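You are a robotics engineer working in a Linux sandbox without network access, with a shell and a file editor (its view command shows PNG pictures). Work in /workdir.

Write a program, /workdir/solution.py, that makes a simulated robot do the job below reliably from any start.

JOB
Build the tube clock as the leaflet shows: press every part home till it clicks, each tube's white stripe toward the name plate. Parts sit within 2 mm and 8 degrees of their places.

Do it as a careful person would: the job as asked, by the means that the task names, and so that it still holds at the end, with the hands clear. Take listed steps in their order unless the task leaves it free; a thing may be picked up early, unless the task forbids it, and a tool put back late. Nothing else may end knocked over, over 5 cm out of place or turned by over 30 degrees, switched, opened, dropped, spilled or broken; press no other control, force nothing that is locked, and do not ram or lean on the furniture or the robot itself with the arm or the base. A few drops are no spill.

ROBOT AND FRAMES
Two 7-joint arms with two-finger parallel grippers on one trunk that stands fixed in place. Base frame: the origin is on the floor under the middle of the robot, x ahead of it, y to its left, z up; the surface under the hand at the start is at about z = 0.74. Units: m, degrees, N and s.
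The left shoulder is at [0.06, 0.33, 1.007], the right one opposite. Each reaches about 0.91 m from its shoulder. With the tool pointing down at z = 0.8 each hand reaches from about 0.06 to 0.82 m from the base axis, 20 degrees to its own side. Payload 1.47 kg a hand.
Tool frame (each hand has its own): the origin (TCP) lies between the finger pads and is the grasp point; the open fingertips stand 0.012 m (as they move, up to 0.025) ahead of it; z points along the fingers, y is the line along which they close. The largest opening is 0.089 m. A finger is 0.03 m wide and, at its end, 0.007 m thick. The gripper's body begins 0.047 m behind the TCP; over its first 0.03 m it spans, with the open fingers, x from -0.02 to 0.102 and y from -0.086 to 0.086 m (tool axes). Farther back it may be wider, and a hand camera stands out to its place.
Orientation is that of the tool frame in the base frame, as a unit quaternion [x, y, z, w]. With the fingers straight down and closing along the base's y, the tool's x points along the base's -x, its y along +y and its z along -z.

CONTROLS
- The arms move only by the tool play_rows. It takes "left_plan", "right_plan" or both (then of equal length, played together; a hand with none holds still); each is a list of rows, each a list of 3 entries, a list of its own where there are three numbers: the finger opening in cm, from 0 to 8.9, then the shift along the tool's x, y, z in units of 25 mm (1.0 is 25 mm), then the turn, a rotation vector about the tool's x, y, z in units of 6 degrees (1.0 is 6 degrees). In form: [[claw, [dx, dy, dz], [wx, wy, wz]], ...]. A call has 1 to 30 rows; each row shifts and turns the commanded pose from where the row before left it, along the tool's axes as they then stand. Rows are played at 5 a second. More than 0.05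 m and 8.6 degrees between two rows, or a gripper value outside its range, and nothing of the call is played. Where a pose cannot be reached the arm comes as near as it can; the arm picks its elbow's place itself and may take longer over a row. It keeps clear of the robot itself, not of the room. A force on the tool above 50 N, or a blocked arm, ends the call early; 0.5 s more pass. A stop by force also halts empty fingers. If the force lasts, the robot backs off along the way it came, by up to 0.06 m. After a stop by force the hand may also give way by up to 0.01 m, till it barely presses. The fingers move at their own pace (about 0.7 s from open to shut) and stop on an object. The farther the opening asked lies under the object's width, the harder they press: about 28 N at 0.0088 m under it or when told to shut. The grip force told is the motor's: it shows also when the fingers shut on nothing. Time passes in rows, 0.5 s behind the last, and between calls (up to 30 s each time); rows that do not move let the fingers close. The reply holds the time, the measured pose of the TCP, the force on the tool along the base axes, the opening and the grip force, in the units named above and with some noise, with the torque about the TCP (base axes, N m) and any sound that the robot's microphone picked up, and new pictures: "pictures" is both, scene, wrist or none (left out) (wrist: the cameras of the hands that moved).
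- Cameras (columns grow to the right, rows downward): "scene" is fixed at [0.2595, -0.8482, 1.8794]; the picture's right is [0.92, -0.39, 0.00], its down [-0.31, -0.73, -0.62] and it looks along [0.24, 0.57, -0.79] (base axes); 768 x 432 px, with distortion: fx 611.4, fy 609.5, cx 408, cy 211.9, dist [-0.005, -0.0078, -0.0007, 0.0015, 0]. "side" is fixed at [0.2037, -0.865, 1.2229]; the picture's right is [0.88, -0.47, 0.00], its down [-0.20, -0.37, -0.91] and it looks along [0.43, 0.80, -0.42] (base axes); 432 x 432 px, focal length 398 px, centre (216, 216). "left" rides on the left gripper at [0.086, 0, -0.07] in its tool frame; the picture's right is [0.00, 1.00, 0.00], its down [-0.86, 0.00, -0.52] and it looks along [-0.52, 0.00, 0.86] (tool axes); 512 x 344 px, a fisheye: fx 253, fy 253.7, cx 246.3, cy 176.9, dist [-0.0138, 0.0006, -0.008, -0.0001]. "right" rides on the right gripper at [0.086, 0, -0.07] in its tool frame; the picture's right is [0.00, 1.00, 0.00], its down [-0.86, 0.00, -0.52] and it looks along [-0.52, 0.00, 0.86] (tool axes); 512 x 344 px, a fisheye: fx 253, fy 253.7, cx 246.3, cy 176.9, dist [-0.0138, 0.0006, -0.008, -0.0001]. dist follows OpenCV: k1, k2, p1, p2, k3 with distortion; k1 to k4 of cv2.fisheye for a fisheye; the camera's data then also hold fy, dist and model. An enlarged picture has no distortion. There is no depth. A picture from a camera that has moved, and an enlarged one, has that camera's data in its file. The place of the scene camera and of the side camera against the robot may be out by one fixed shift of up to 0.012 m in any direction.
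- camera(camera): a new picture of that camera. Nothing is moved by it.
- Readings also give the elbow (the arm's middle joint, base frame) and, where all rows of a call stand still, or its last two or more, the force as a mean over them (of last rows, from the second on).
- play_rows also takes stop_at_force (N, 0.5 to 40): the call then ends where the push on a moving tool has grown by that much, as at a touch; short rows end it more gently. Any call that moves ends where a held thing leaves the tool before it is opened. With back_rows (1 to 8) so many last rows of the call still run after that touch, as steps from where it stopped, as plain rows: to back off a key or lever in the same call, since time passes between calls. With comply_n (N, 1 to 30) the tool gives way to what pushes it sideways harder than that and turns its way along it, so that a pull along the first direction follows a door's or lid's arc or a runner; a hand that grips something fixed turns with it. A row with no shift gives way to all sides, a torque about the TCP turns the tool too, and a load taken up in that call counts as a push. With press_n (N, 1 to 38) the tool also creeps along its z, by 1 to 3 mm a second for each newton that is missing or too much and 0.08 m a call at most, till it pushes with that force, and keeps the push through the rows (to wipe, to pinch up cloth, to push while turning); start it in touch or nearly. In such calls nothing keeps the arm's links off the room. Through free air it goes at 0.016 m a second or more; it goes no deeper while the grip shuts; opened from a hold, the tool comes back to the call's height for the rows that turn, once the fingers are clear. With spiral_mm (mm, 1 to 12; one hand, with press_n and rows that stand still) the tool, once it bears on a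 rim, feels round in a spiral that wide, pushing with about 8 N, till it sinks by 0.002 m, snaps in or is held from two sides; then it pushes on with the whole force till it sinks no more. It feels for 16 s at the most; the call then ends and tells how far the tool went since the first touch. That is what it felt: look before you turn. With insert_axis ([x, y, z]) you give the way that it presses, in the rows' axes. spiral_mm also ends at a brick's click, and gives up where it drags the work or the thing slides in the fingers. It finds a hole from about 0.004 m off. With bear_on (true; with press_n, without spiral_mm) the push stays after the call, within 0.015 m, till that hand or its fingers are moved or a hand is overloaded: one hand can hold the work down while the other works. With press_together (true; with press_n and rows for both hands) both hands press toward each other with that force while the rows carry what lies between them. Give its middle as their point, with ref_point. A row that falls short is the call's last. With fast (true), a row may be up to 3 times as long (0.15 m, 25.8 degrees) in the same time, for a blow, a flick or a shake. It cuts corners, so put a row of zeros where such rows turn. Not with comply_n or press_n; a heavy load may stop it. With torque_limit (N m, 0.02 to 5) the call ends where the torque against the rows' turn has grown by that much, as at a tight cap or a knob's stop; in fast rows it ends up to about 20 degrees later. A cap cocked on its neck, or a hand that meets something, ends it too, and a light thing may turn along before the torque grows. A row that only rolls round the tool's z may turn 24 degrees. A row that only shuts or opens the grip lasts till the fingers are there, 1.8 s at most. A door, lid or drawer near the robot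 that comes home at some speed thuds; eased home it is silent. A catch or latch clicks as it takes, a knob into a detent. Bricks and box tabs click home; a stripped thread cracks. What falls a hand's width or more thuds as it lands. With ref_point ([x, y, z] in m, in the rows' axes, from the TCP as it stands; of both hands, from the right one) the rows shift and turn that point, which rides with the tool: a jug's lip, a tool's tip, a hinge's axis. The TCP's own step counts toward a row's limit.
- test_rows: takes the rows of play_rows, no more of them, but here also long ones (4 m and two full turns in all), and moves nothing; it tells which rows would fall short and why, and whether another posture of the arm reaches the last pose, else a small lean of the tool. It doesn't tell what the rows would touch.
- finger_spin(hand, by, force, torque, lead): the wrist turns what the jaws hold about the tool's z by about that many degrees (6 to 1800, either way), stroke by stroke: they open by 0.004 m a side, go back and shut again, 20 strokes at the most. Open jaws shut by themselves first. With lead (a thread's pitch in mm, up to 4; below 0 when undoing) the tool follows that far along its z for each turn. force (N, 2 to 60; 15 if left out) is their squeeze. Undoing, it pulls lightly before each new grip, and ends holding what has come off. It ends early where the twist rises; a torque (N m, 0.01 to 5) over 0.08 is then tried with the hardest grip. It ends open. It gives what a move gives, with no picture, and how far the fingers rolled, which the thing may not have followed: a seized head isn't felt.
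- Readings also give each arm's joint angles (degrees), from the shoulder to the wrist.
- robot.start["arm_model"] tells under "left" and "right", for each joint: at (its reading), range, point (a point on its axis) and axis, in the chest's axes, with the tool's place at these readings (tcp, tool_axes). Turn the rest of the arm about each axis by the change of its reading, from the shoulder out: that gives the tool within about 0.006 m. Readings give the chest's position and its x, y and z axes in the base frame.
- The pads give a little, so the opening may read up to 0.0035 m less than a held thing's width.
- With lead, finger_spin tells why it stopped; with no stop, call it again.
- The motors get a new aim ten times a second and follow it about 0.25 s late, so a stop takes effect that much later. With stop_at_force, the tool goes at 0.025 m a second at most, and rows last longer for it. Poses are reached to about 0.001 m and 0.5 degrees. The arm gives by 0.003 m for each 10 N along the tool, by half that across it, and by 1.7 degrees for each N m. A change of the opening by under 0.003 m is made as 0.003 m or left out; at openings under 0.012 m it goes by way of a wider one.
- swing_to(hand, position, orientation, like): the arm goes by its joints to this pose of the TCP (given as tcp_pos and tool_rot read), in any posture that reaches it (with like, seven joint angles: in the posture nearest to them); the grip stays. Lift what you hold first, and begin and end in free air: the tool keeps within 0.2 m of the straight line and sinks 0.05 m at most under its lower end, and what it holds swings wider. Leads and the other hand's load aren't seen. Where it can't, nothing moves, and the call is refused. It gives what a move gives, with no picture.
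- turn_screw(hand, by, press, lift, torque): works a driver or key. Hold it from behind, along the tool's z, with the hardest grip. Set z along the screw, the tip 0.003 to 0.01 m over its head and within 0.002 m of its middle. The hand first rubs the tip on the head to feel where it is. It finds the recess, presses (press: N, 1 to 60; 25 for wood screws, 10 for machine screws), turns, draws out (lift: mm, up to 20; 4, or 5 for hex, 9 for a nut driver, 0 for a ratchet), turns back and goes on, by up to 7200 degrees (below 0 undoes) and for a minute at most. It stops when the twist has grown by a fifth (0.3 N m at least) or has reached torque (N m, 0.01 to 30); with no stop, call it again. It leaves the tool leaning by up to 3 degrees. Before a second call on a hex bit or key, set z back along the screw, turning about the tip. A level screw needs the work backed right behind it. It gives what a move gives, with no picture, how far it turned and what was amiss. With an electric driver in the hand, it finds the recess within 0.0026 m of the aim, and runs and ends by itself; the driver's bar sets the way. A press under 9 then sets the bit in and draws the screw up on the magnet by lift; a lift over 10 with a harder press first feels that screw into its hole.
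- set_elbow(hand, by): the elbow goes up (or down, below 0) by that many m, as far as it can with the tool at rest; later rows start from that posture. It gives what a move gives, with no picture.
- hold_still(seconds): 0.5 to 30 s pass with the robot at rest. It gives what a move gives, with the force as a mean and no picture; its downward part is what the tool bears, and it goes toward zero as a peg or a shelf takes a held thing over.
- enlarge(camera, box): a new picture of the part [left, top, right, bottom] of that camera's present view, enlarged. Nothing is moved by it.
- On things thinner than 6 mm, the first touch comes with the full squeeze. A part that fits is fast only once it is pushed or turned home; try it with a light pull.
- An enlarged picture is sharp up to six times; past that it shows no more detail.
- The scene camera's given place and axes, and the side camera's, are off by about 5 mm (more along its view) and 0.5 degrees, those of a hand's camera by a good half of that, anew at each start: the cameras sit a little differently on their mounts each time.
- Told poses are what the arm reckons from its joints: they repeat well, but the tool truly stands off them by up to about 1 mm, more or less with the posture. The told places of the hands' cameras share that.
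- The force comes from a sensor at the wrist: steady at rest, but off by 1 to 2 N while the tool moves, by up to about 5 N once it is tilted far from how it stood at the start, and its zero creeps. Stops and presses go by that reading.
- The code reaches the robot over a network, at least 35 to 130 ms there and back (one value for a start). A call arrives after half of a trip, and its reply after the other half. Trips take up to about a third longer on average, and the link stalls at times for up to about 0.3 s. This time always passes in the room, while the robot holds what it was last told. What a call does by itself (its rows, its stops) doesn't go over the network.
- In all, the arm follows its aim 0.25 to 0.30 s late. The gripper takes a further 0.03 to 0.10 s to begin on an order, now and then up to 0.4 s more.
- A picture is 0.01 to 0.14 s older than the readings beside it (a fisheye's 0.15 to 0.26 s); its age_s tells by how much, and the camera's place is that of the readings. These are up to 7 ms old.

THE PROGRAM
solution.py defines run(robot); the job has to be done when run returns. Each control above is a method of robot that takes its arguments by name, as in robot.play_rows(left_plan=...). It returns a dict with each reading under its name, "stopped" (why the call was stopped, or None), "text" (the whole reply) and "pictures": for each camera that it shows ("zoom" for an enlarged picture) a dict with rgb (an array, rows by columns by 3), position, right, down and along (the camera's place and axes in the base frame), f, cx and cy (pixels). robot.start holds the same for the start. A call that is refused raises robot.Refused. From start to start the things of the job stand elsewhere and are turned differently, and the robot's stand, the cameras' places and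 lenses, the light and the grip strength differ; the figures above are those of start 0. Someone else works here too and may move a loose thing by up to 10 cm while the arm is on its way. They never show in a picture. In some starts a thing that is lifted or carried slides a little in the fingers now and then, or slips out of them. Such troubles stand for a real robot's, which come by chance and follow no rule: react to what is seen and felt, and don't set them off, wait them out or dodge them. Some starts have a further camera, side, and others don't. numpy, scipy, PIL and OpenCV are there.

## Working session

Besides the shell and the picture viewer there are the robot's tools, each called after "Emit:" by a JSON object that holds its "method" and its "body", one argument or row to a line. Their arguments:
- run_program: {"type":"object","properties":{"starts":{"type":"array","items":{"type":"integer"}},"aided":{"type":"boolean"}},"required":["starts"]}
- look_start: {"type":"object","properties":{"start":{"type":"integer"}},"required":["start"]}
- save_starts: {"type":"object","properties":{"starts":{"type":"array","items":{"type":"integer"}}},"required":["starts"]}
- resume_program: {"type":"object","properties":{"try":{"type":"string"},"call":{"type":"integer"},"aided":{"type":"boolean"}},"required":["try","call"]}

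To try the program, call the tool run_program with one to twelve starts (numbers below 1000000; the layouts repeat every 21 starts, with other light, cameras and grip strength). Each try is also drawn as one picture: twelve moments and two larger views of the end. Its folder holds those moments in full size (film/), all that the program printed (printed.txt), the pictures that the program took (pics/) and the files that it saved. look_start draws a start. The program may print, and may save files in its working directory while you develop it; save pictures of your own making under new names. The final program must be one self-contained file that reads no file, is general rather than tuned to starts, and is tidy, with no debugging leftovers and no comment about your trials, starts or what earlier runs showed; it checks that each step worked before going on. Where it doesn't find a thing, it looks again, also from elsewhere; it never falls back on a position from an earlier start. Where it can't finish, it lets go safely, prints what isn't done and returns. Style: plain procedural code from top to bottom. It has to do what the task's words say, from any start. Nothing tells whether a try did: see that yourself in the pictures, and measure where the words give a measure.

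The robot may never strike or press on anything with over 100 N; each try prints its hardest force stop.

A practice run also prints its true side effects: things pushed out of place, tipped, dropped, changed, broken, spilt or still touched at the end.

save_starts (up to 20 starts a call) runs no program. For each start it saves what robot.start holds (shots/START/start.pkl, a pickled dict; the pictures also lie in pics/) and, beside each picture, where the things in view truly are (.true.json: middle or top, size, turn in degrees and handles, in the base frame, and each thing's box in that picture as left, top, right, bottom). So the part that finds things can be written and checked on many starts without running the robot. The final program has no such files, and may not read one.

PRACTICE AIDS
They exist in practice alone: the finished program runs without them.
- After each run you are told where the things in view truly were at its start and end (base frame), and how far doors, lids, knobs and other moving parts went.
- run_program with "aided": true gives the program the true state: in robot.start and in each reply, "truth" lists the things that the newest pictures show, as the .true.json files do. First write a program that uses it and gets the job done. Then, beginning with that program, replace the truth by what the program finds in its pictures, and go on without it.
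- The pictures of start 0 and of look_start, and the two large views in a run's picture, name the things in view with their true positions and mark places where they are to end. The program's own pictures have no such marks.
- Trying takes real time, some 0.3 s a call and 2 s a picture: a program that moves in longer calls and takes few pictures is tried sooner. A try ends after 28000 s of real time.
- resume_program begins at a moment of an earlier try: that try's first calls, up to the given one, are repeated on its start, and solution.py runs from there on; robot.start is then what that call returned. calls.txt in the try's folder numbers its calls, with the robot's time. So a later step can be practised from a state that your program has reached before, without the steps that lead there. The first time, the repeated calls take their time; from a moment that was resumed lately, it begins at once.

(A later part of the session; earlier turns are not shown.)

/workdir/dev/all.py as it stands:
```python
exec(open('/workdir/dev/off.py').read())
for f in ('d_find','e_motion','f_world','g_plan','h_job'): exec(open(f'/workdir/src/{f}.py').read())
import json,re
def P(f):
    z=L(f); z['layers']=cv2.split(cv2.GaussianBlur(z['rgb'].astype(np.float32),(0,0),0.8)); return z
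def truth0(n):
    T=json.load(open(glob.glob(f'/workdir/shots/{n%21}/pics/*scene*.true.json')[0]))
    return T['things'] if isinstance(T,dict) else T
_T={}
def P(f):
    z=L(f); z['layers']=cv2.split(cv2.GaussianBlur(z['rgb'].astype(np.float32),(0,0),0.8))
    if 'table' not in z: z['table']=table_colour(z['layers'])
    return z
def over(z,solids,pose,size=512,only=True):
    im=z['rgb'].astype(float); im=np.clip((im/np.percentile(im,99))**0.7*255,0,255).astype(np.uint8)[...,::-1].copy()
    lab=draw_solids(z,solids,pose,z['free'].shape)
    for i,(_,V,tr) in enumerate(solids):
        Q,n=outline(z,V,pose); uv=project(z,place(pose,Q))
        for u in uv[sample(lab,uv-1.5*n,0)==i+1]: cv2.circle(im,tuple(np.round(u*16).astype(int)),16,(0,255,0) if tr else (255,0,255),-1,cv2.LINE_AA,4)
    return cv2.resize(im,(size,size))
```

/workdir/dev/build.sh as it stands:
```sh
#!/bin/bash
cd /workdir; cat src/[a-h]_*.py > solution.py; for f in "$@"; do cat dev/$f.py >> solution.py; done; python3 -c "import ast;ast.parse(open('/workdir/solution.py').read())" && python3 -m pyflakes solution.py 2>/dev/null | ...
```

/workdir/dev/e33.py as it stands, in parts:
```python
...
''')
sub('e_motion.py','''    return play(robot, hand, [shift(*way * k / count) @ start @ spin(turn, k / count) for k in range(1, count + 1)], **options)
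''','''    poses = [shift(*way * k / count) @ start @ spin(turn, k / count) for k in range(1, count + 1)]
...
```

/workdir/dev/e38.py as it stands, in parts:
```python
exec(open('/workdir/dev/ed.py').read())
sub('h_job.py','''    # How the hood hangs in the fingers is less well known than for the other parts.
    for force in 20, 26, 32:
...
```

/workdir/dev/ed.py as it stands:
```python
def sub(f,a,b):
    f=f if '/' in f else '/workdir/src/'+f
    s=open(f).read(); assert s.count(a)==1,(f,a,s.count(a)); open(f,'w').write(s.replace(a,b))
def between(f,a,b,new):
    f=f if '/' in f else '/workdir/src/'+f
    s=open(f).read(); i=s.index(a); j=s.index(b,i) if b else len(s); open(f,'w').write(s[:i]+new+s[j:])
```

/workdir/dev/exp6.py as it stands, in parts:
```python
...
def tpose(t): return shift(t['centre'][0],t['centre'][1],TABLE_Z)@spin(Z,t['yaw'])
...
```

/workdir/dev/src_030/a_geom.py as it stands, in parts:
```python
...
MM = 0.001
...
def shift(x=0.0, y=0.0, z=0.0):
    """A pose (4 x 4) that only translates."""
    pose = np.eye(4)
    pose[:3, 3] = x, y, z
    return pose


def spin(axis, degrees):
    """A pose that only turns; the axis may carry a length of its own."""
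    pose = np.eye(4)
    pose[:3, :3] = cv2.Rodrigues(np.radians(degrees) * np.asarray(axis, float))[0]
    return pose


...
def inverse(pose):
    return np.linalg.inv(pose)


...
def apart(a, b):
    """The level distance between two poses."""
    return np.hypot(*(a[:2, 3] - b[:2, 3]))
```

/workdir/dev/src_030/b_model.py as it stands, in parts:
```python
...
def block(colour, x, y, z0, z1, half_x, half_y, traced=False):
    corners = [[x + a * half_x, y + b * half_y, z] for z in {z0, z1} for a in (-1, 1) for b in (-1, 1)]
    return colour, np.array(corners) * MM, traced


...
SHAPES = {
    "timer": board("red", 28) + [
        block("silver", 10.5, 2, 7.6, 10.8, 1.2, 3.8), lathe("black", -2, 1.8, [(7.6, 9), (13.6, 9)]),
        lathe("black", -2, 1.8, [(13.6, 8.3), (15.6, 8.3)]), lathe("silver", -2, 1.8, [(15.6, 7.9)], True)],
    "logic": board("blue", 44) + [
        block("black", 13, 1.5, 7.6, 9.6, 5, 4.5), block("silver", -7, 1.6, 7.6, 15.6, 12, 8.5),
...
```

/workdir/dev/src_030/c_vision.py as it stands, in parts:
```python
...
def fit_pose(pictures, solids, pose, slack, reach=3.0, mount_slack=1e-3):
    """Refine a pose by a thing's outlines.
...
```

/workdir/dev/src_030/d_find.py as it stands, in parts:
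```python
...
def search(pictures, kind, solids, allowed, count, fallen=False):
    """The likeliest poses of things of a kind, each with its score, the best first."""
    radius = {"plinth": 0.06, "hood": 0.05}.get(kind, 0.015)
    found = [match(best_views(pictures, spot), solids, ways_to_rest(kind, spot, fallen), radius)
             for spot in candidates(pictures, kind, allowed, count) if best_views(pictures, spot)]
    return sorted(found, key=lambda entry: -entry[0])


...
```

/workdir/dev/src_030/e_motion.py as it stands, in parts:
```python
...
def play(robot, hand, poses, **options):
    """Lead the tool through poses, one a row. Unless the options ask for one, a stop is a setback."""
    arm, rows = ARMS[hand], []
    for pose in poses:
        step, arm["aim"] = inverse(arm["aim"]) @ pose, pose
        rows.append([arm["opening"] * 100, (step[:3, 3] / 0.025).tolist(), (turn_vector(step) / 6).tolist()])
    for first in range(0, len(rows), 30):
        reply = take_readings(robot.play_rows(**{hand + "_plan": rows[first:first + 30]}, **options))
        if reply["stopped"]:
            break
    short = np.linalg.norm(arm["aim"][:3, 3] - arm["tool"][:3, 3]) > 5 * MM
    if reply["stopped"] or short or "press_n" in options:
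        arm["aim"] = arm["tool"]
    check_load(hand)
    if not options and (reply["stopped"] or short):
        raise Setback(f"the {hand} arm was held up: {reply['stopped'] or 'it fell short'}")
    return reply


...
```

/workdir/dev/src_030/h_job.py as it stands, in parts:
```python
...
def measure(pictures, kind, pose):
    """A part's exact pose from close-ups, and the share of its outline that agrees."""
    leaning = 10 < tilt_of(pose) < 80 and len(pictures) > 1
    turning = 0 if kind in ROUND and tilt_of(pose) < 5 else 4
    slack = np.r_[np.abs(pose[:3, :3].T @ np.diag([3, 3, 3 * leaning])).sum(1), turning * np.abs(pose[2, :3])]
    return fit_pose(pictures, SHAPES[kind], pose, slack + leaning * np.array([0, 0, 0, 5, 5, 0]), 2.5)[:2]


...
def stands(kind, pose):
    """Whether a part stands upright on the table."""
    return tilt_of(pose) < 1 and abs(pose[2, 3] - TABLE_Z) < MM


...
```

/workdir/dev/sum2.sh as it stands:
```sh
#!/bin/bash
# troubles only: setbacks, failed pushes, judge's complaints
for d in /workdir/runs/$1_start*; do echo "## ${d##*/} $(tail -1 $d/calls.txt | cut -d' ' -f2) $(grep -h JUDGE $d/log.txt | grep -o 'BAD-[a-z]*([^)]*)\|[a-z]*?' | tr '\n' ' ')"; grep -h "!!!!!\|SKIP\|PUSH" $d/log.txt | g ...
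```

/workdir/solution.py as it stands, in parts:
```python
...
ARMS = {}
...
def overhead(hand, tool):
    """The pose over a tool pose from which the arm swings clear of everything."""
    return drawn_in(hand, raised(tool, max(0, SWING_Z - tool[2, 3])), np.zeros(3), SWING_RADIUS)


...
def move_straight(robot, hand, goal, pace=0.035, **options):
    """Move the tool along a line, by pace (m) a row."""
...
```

View /workdir/v/a.png

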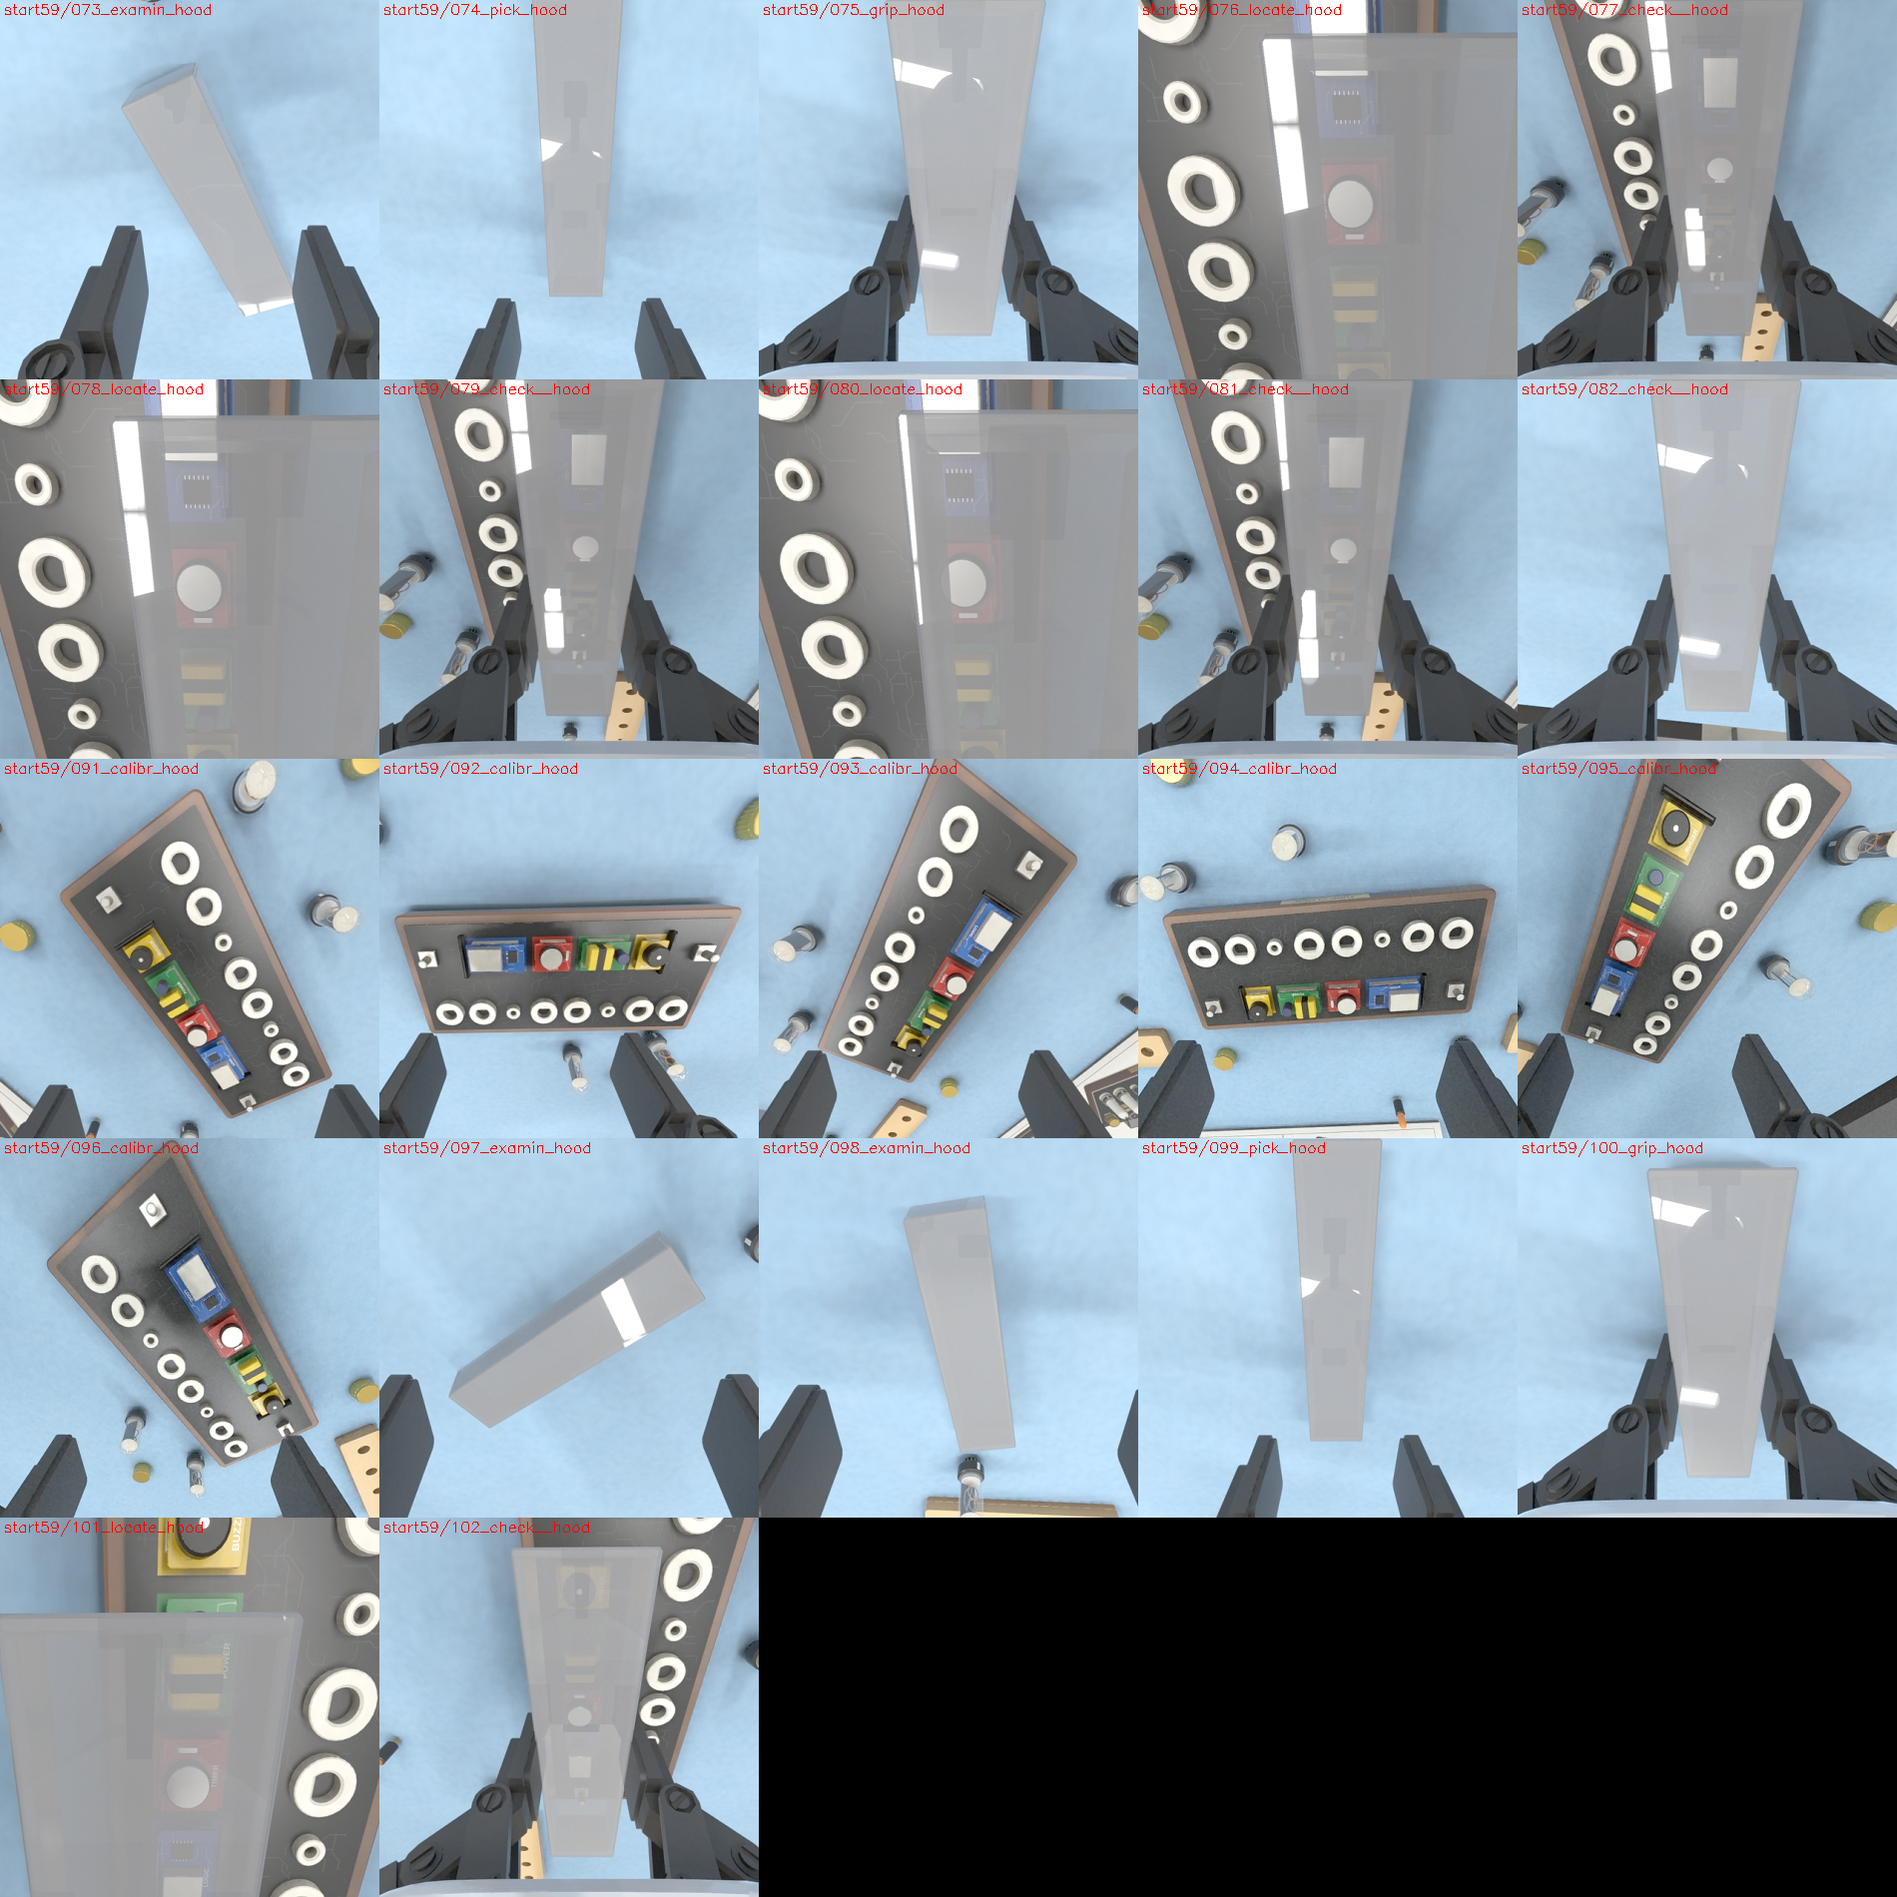

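```bash
cd /workdir; cat > dev/z6.py <<'E'
exec(open('/workdir/dev/all.py').read())
S=SHAPES['hood']
S2=[block("smoke",0,0,0,26.3,84.3,20,True),block("smoke",0,0,26.3,26.3,84.3,20,True)]
S3=[block("smoke",0,0,0,26.3,84.3,20),block("smoke",0,0,26.3,26.3,84.3,20,True)]
S4=[block("smoke",0,0,0,26.3,84.3,20),block("smoke",0,0,26.1,26.1,84.0,19.7,True)]
slack=[3,3,0,0,0,4]
def mk(So,reach,sx):
    def f(z,p):
        if reach: p=fit_pose([z],So,p,[sx,sx,0,0,0,sx],reach)[0]
        return fit_pose([z],So,p,slack,2.5)[:2]
    return f
V={'cur':mk(S,0,0),'S 9/30':mk(S,9,30),'S2 9/30':mk(S2,9,30),'S3 9/30':mk(S3,9,30),'S4 9/30':mk(S4,9,30),'S3 12/50':mk(S3,12,50),'S3 7/30':mk(S3,7,30)}
cases=[]
for d in sorted(glob.glob('/workdir/runs/02[3-9]_start*')+glob.glob('/workdir/runs/030_start*')):
    if not glob.glob(d+'/*pick_hood.pkl'): continue
    n0=int(d.split('start')[1])
    t=[t for t in truth0(n0) if t['name']=='smoked hood'][0]; T=tpose(t)
    n=int(sorted(glob.glob(d+'/*pick_hood.pkl'))[0].split('/')[-1][:3])
    ms=[re.search(r'ident (\S+) #(\d+) \[(.*)\] yaw (\S+) tilt (\d+)',l) for l in open(d+'/log.txt') if '#%d '%(n-1) in l and 'ident' in l]
    if not ms: continue
    m=ms[0]; pose=shift(*np.array(m[3].split(),float)*MM)@spin(Z,float(m[4]))
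    if apart(pose,T)>0.02 or int(m[5]): continue
    cases.append((d,n,T))
if __name__=='__main__':
  k=int(sys.argv[1]); R={v:[] for v in V}
  for d,n,T in cases:
    z=P(glob.glob(d+'/%03d_*.pkl'%(n+k))[0])
    for v,f in V.items():
        R[v].append([(inverse(T)@f(z,T@shift(x*MM,y*MM)@spin(Z,w))[0])[0,3]*1000 for x,y,w in ((-6,1,1),(0,-1,0),(6,1,-1))])
  for v in V:
    r=np.array(R[v]); print(k,v,len(r),'>2mm',(abs(r)>2).sum(0),'>3',(abs(r)>3).sum(0),'median abs',np.median(abs(r)).round(2))
E
time (python3 dev/z6.py 0 > /tmp/z1a.txt 2>&1 &  python3 dev/z6.py -1 > /tmp/z1b.txt 2>&1; wait); cat /tmp/z1[ba].txt
```

```text
0 cur 56 >2mm [56  0 56] >3 [56  0 56] median abs 5.84
0 S 9/30 56 >2mm [1 1 1] >3 [0 0 0] median abs 0.67
0 S2 9/30 56 >2mm [1 1 1] >3 [0 0 0] median abs 0.6
0 S3 9/30 56 >2mm [1 1 1] >3 [0 0 0] median abs 0.6
0 S4 9/30 56 >2mm [0 0 0] >3 [0 0 0] median abs 0.36
0 S3 12/50 56 >2mm [2 1 2] >3 [1 0 1] median abs 0.67
0 S3 7/30 56 >2mm [2 1 1] >3 [1 0 0] median abs 0.67
-1 cur 56 >2mm [56  0 56] >3 [56  0 56] median abs 5.75
-1 S 9/30 56 >2mm [11 14 17] >3 [11 14 16] median abs 0.61
-1 S2 9/30 56 >2mm [2 0 3] >3 [2 0 3] median abs 0.33
-1 S3 9/30 56 >2mm [4 1 3] >3 [3 0 2] median abs 0.48
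-1 S4 9/30 56 >2mm [3 0 3] >3 [3 0 3] median abs 0.4
-1 S3 12/50 56 >2mm [3 1 2] >3 [2 0 1] median abs 0.54
-1 S3 7/30 56 >2mm [13  1 11] >3 [11  0 10] median abs 0.59
real	0m37.055s
user	1m11.476s
sys	0m0.223s
```

```bash
cd /workdir; cat > dev/e39.py <<'E'
exec(open('/workdir/dev/ed.py').read())
sub('h_job.py','''    return fit_pose(pictures, SHAPES[kind], pose, slack + leaning * np.array([0, 0, 0, 5, 5, 0]), 2.5)[:2]
''','''    solids = SHAPES[kind]
    if kind == "hood" and stands(kind, pose):
        # Colours tell the hood's place only roughly, so the edges of its top are sought from further off first.
        solids = solids + [block("smoke", 0, 0, 26.1, 26.1, 84, 19.7, True)]
        pose = fit_pose(pictures, solids, pose, 10 * slack, 9)[0]
    return fit_pose(pictures, solids, pose, slack + leaning * np.array([0, 0, 0, 5, 5, 0]), 2.5)[:2]
''')
E
python3 dev/e39.py; cat > dev/z7.py <<'E'
src=open('/workdir/dev/z6.py').read().replace("if __name__=='__main__':","V={'new':lambda z,p:measure([z],'hood',p)}\nif 1:")
exec(src)
print(np.round(np.array(R['new']),1)[np.abs(R['new']).max(1)>1.5])
E
python3 dev/z7.py 0; python3 dev/z7.py -1
cat src/[a-e]_*.py > solution.py; cat >> solution.py <<'E'
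def run(robot):
    s=robot.start; print(s['text'])
    tool=shift(*s['right_tcp_pos']); tool[:3,:3]=Rotation.from_quat(s['right_tool_rot']).as_matrix()
    ARMS['right']={'points':[np.array([0.06,-0.33,1.007])],'aim':tool,'tool':tool,'opening':0.047,'load':None}
    goal=overhead('right',tool); print(goal)
    r=move_straight(robot,'right',goal,stop_at_force=30) if 0 else None
    old=take_readings
    def tr(reply): print(reply['text']); return old(reply)
    globals()['take_readings']=tr
    try: move_straight(robot,'right',goal)
    except Setback as e: print(e)
E
```

```text
0 new 56 >2mm [0 0 0] >3 [0 0 0] median abs 0.36
[[-1.6 -1.6 -1.6]]
-1 new 56 >2mm [2 0 5] >3 [2 0 5] median abs 0.41
[[-0.1 -0.1  7.3]
 [-0.3 -0.3  7.4]
 [-0.6 -0.6  7.2]
 [-1.8 -1.8  4. ]
 [-5.3  0.8  0.8]
 [-6.1  1.   1. ]
 [-1.7 -1.7 -1.7]
 [-0.9 -0.9  3.7]]
```

Emit:
{"method": "resume_program", "body": {
  "try": "030_start43",
  "call": 260
}}

```text
start 43: the program ran to its end; ended at 421 s after 1 calls; force stops 0; side effects: none; picture: runs/031_start43/film.png
truly, at the start (base frame, m): clock plinth middle [0.589, 0.07, 0.76], turned -90.0 degrees; logic module middle [0.433, 0.082, 0.748], turned -71.0 degrees; timer module middle [0.733, 0.32, 0.748], turned 169.0 degrees; power module middle [0.457, 0.366, 0.75], turned -165.0 degrees; buzzer module middle [0.714, 0.003, 0.749], turned -158.0 degrees; smoked hood middle [0.441, -0.257, 0.753], turned 139.0 degrees; brass knob middle [0.556, -0.101, 0.748], turned 19.0 degrees; brass knob middle [0.693, 0.152, 0.748], turned -120.0 degrees; dot lamp middle [0.59, 0.362, 0.762], turned -50.0 degrees; dot lamp middle [0.716, 0.045, 0.762], turned -144.0 degrees; glow tube middle [0.519, 0.54, 0.771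], turned -16.0 degrees; glow tube middle [0.595, 0.458, 0.771], turned -106.0 degrees; glow tube middle [0.513, 0.607, 0.771], turned 57.0 degrees; glow tube middle [0.69, -0.071, 0.771], turned 138.0 degrees; glow tube middle [0.577, -0.255, 0.771], turned 72.0 degrees; glow tube middle [0.456, 0.007, 0.771], turned 159.0 degrees
truly, at the end (base frame, m): clock plinth middle [0.589, 0.07, 0.76], turned -90.0 degrees; logic module middle [0.615, 0.124, 0.772], turned -90.0 degrees; timer module middle [0.615, 0.08, 0.772], turned -90.0 degrees; power module middle [0.615, 0.04, 0.773], turned -90.0 degrees; buzzer module middle [0.615, 0.004, 0.772], turned -90.0 degrees; smoked hood middle [0.615, 0.07, 0.777], turned -90.0 degrees; brass knob middle [0.556, -0.101, 0.748], turned 19.0 degrees; brass knob middle [0.693, 0.152, 0.748], turned -120.0 degrees; dot lamp middle [0.59, 0.362, 0.762], turned -50.0 degrees; dot lamp middle [0.716, 0.045, 0.762], turned -144.0 degrees; glow tube middle [0.519, 0.54, 0.771], turned -16.0 degrees; glow tube middle [0.595, 0.458, 0.771], turned -106.0 degrees; glow tube middle [0.513, 0.607, 0.771], turned 57.0 degrees; glow tube middle [0.69, -0.071, 0.771], turned 138.0 degrees; glow tube middle [0.577, -0.255, 0.771], turned 72.0 degrees; glow tube middle [0.456, 0.007, 0.771], turned 159.0 degrees
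time: 419.3
left_tcp_pos: [0.2804, 0.5001, 1.03]
left_tool_rot: [0.954, 0.301, -0.001, 0.001]
left_ft_force: [0.0, 0.4, 0.1]
left_wrist_torque: [-0.06, 0.0, 0.0]
left_finger_gap: 0.0239
left_grip_force: 0.2
left_joint angles: [-36.6, -40.0, -0.9, 140.9, -0.4, 79.3, -2.2]
left_elbow: [-0.06, 0.2421, 1.2651]
right_tcp_pos: [0.6139, 0.0691, 0.8802]
right_tool_rot: [-0.707, 0.708, 0.001, 0.007]
right_ft_force: [0.2, 0.3, -0.1]
right_wrist_torque: [-0.05, 0.04, -0.01]
right_finger_gap: 0.0471
right_grip_force: 0.1
right_joint angles: [42.3, 49.0, -12.0, 60.0, 9.8, 71.1, 121.4]
right_elbow: [0.2559, -0.1659, 1.16]
right joints allow a turn about the tool's z of: [60.0, -320.0]
chest position: [0.0, -0.0001, 1.007]
chest axes: [[1.0, 0.0, 0.0], [0.0, 1.0, 0.0], [0.0, 0.0, 1.0]]
[[-0.00136541 -0.99996304  0.00848813  0.57925215]
 [-0.99993508  0.0014613   0.01130086  0.04413528]
 [-0.01131284 -0.00847215 -0.99990012  0.95      ]
 [ 0.          0.          0.          1.        ]]
time: 420.5
left_tcp_pos: [0.2805, 0.5001, 1.03]
left_tool_rot: [0.954, 0.301, -0.001, 0.001]
left_ft_force: [0.0, 0.4, 0.1]
left_wrist_torque: [-0.05, 0.01, 0.0]
left_finger_gap: 0.0239
left_grip_force: 0.0
left_joint angles: [-36.6, -40.0, -0.9, 140.8, -0.4, 79.3, -2.2]
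left_elbow: [-0.06, 0.2421, 1.2651]
right_tcp_pos: [0.5791, 0.0437, 0.9485]
right_tool_rot: [-0.707, 0.708, 0.001, 0.005]
right_ft_force: [0.0, 0.2, -0.6]
right_wrist_torque: [-0.07, 0.02, 0.01]
right_finger_gap: 0.0471
right_grip_force: 0.2
right_joint angles: [44.5, 35.4, -13.1, 71.6, 8.1, 73.2, 121.5]
right_elbow: [0.219, -0.1901, 1.2159]
right joints allow a turn about the tool's z of: [60.0, -320.0]
chest position: [0.0, -0.0001, 1.007]
chest axes: [[1.0, 0.0, 0.0], [0.0, 1.0, 0.0], [0.0, 0.0, 1.0]]
```

```bash
cd /workdir; cat > dev/e40.py <<'E'
exec(open('/workdir/dev/ed.py').read())
sub('e_motion.py','''    short = np.linalg.norm(arm["aim"][:3, 3] - arm["tool"][:3, 3]) > 5 * MM
    if reply["stopped"] or short or "press_n" in options:
''','''    short = np.linalg.norm(arm["aim"][:3, 3] - arm["tool"][:3, 3])
    if reply["stopped"] or short > 5 * MM or "press_n" in options:
''')
sub('e_motion.py','''(reply["stopped"] or short):''','''(reply["stopped"] or short > 12 * MM):''')
E
python3 dev/e40.py; cat dev/drop.py; cat dev/dl.sh; dev/sum2.sh 027 110 | grep -v PUSH | head -90
```

```text
_D={'done':set(),'rng':None}
STEPS[:]=STEPS[:8]+STEPS[9:10]
MODES=['plinth','plinth','plinth','rack']
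def _truth(robot,kind,near=None):
    T=robot.camera(camera='scene').get('truth') or []
    return ['(%.3f,%.3f z%.0f t%.0f y%.0f)'%(*t['centre'][:2],1000*(t['foot_top_z'][0]-TABLE_Z),t['tilt'],t['yaw']) for t in T if KIND.get(t['name'])==kind and (kind not in ROUND or t['tilt']>3 or kind=='knob')]
@_wrap('set_down')
def _(f,robot,hand,target):
    k=ARMS[hand]['load']['kind']; f(robot,hand,target); LOG('  TRUE after set_down',*_truth(robot,k))
@_wrap('press_home')
def _(f,robot,hand,target):
    n=len(WORLD['seated']); A=ARMS[hand]; kind=A['load']['kind']
    if n in _D['done']: return f(robot,hand,target)
    _D['done'].add(n)
    rng=_D['rng']=_D['rng'] or np.random.default_rng(int(abs(robot.start['left_tcp_pos'][0]+robot.start['pictures']['scene']['f'])*1e4))
    mode=rng.choice(MODES)
    maps=obstacles()
    for _ in range(200):
        if mode in('table','low'):
            pl=free_places('hood' if kind=='hood' else 'tube',shift(0.6,0.3*SIDE[hand],0.74),hand,maps); p=pl[12*rng.integers(min(2,len(pl)//12))][1][:3,3]
            out=heading(p-A['points'][0])
            goal=shift(*p[:2],0.89 if kind!='hood' else 0.9)@tool_down(out,rng.uniform(70,105))@spin(Z,rng.choice([0,90,-90,150,-150]) if kind!='hood' else rng.choice([90,-90]))
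            if mode=='low': goal=shift(*p[:2],0.81)@tool_down(out,25)
        else:
            if mode=='plinth': p=place(WORLD['plinth'],[rng.uniform(-0.12,0.12),rng.uniform(-0.05,0.05),0])
            else: c=GRID[(np.abs(WORLD['fixed']-0.015)<1e-4)&WORK_AREA&(GRID[...,0]<0.8)]; p=c[rng.integers(len(c))]
            goal=shift(*p[:2],0.87+0.03*(kind=='tube'))@tool_down(heading(p-A['points'][0])+rng.uniform(-90,90),rng.uniform(0,8))
        if joints_for(hand,goal) is not None and joints_for(hand,overhead(hand,goal)) is not None: break
    else: LOG('no drop pose'); return f(robot,hand,target)
    travel(robot,hand,goal); A['load']=None; set_opening(robot,hand,0.06); robot.hold_still(seconds=2)
    move_straight(robot,hand,raised(A['aim'],0.08)); robot.hold_still(seconds=2)
    LOG('DROP',kind,mode,p[:2],*_truth(robot,kind))
    raise Setback('dropped on purpose')

@_wrap('find_part')
def _(f,robot,kind):
    if kind in ROUND and len(WORLD['seated']) in _D['done']:
        T=[t for t in robot.camera(camera='scene').get('truth') or [] if KIND.get(t['name'])==kind]
        T0=[t for t in robot.start['truth'] if KIND.get(t['name'])==kind]
        still=[t for t in T if any(np.hypot(*(np.array(t['centre'])-u['centre'])[:2])<0.005 for u in T0)]
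        F=WORLD['finds'][kind]; F[:]=[e for e in F if all(np.hypot(*(middle_of(SHAPES[kind],e[1])-t['centre'])[:2])>0.015 for t in still)]
    return f(robot,kind)
@_wrap('hand_over')
def _(f,robot,move):
    r=f(robot,move); LOG('  PLAN handed over gap %.1f'%(1000*ARMS[r['hand']]['gap'])); return r
#!/bin/bash
# drop log: from each DROP to the next PUSH
for d in /workdir/runs/$1; do echo "## ${d##*/}"; awk '/DROP/{on=1} on&&/DROP|ident|PLAN|TRUE|!!!|SKIP|SWUNG|PUSH/{print} /PUSH.*snap|SKIP/{on=0}' $d/log.txt | grep -v "on purpose" | sed -E 's/grasp \[.*\]//; s/([0-9]{3})\.[0-9]*( |\])/\1\2/g; s/ +/ /g; s/Setback//; s/^ ?[0-9.]+ //; s/PUSH.*snap.*/CLICK/; s/\([-0-9.]*,[-0-9.]*\)//g; s/yaw /y/; s/tilt /t/; s/ident /i/; s/PLAN [a-z]* /P /; s/ [0-9.]+s$//; s/TRUE after set_down/TRUE/; s/slant /s/' | tr '\n' ';' | sed 's/;DROP/\nDROP/g'; echo; done
## 027_start12 3913.6 BAD-ti(-26,-34,0,-88) BAD-lo(114,-37,-1,80) BAD-po(-10,-32,-4,2) BAD-ho(366,-100,-24,24) BAD-kn(71,-30,1,0) 
 130.3 !!!!! Setback('dropped on purpose')
 328.1 !!!!! Setback('the timer slipped')
 458.1 !!!!! Setback('no timer is where it was seen')
 618.4 !!!!! Setback('no timer is where it was seen')
 748.7 !!!!! Setback('no timer is where it was seen')
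 748.7 SKIP ('timer', np.float64(-0.01))
 791.9 !!!!! Setback('dropped on purpose')
 883.4 !!!!! Setback('the logic has moved')
 972.4 !!!!! Setback('the logic has moved')
1123.6 !!!!! Setback('no logic is where it was seen')
1214.6 !!!!! Setback('the logic has moved')
1214.6 SKIP ('logic', np.float64(-0.054))
1274.5 !!!!! Setback('dropped on purpose')
1515.5 !!!!! Setback('dropped on purpose')
1590.3 !!!!! Setback('the power has moved')
1712.7 !!!!! Setback('no power is where it was seen')
1874.1 !!!!! Setback('no power is where it was seen')
2002.5 !!!!! Setback('no power is where it was seen')
2002.5 SKIP ('power', np.float64(0.03))
2036.8 !!!!! Setback('dropped on purpose')
2233.6 !!!!! Setback('the hood did not click in')
2326.9 !!!!! Setback('the left arm was held up: it fell short')
2533.5 !!!!! Setback('the hood did not click in')
2633.2 !!!!! Setback('the hood slipped')
2633.2 SKIP ('hood', np.float64(0.0))
2674.7 !!!!! Setback('dropped on purpose')
2744.2 !!!!! Setback('the fingers did not get the knob')
2826.5 !!!!! Setback('the fingers met something at the knob')
2946.8 !!!!! Setback('no knob is where it was seen')
3046.9 !!!!! Setback('no knob is where it was seen')
3046.9 SKIP ('knob', np.float64(-0.108))
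3046.9 !!!!! Setback('no knob is where it was seen')
3131.5 !!!!! Setback('dropped on purpose')
3214.4 !!!!! Setback('the knob slipped')
3455.3 !!!!! Setback('dropped on purpose')
3703.0 !!!!! Setback('dropped on purpose')
## 027_start13 2818.8 BAD-bu(-9,-24,0,-141) BAD-ho(414,14,-24,-52) 
 127.5 !!!!! Setback('dropped on purpose')
 284.0 !!!!! Setback('dropped on purpose')
 555.1 !!!!! Setback('no buzzer is where it was seen')
 734.8 !!!!! Setback('dropped on purpose')
 896.6 !!!!! Setback('no buzzer is where it was seen')
1082.7 !!!!! Setback('no buzzer is where it was seen')
1263.7 !!!!! Setback('no buzzer is where it was seen')
1263.7 SKIP ('buzzer', np.float64(0.066))
1302.0 !!!!! Setback('dropped on purpose')
1545.0 !!!!! Setback('dropped on purpose')
1624.7 !!!!! Setback('the fingers met something at the hood')
1691.2 !!!!! Setback('there is no way to take the hood')
1763.1 !!!!! Setback('there is no way to take the hood')
1829.0 !!!!! Setback('there is no way to take the hood')
1829.0 SKIP ('hood', np.float64(0.0))
1873.9 !!!!! Setback('dropped on purpose')
2065.6 !!!!! Setback('no knob is where it was seen')
2174.5 !!!!! Setback('dropped on purpose')
2434.3 !!!!! Setback('dropped on purpose')
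2578.3 !!!!! Setback('dropped on purpose')
2646.0 !!!!! Setback('the left arm was held up: it fell short')
## 027_start3 3000.0 BAD-bu(256,2,-24,74) 
 132.2 !!!!! Setback('dropped on purpose')
 292.8 !!!!! Setback('dropped on purpose')
 497.7 !!!!! Setback('dropped on purpose')
 682.2 !!!!! Setback('no buzzer is where it was seen')
 885.8 !!!!! Setback('no buzzer is where it was seen')
1081.3 !!!!! Setback('no buzzer is where it was seen')
1252.6 !!!!! Setback('no buzzer is where it was seen')
1252.6 SKIP ('buzzer', np.float64(0.066))
1298.5 !!!!! Setback('dropped on purpose')
1548.0 !!!!! Setback('dropped on purpose')
1763.9 !!!!! Setback('the hood did not click in')
2038.2 !!!!! Setback('dropped on purpose')
2257.2 !!!!! Setback('no knob is where it was seen')
2358.8 !!!!! Setback('dropped on purpose')
2552.0 !!!!! Setback('dropped on purpose')
2631.0 !!!!! Setback('the fingers did not get the lamp')
2837.1 !!!!! Setback('dropped on purpose')
## 027_start7 3372.4 BAD-ho(116,-114,-24,21) BAD-kn(43,-31,-6,0) BAD-kn(-60,-34,-6,0) 
 162.4 !!!!! Setback('the fingers did not get the timer')
 278.0 !!!!! Setback('dropped on purpose')
 598.8 !!!!! Setback('dropped on purpose')
 816.4 !!!!! Setback('no buzzer is where it was seen')
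 992.1 !!!!! Setback('dropped on purpose')
1480.4 !!!!! Setback('dropped on purpose')
1699.4 !!!!! Setback('dropped on purpose')
1782.8 !!!!! Setback('the fingers met something at the hood')
1853.3 !!!!! Setback('there is no way to take the hood')
1929.7 !!!!! Setback('there is no way to take the hood')
1989.0 !!!!! Setback('there is no way to take the hood')
1989.0 SKIP ('hood', np.float64(0.0))
```

```bash
cd /workdir; dev/build.sh log skip judge drop; cat dev/skip.py; rm -rf runs/00* runs/01* runs/031*; du -sh runs
```

```text
1700 solution.py


_S['skip']=1
14G	runs
```

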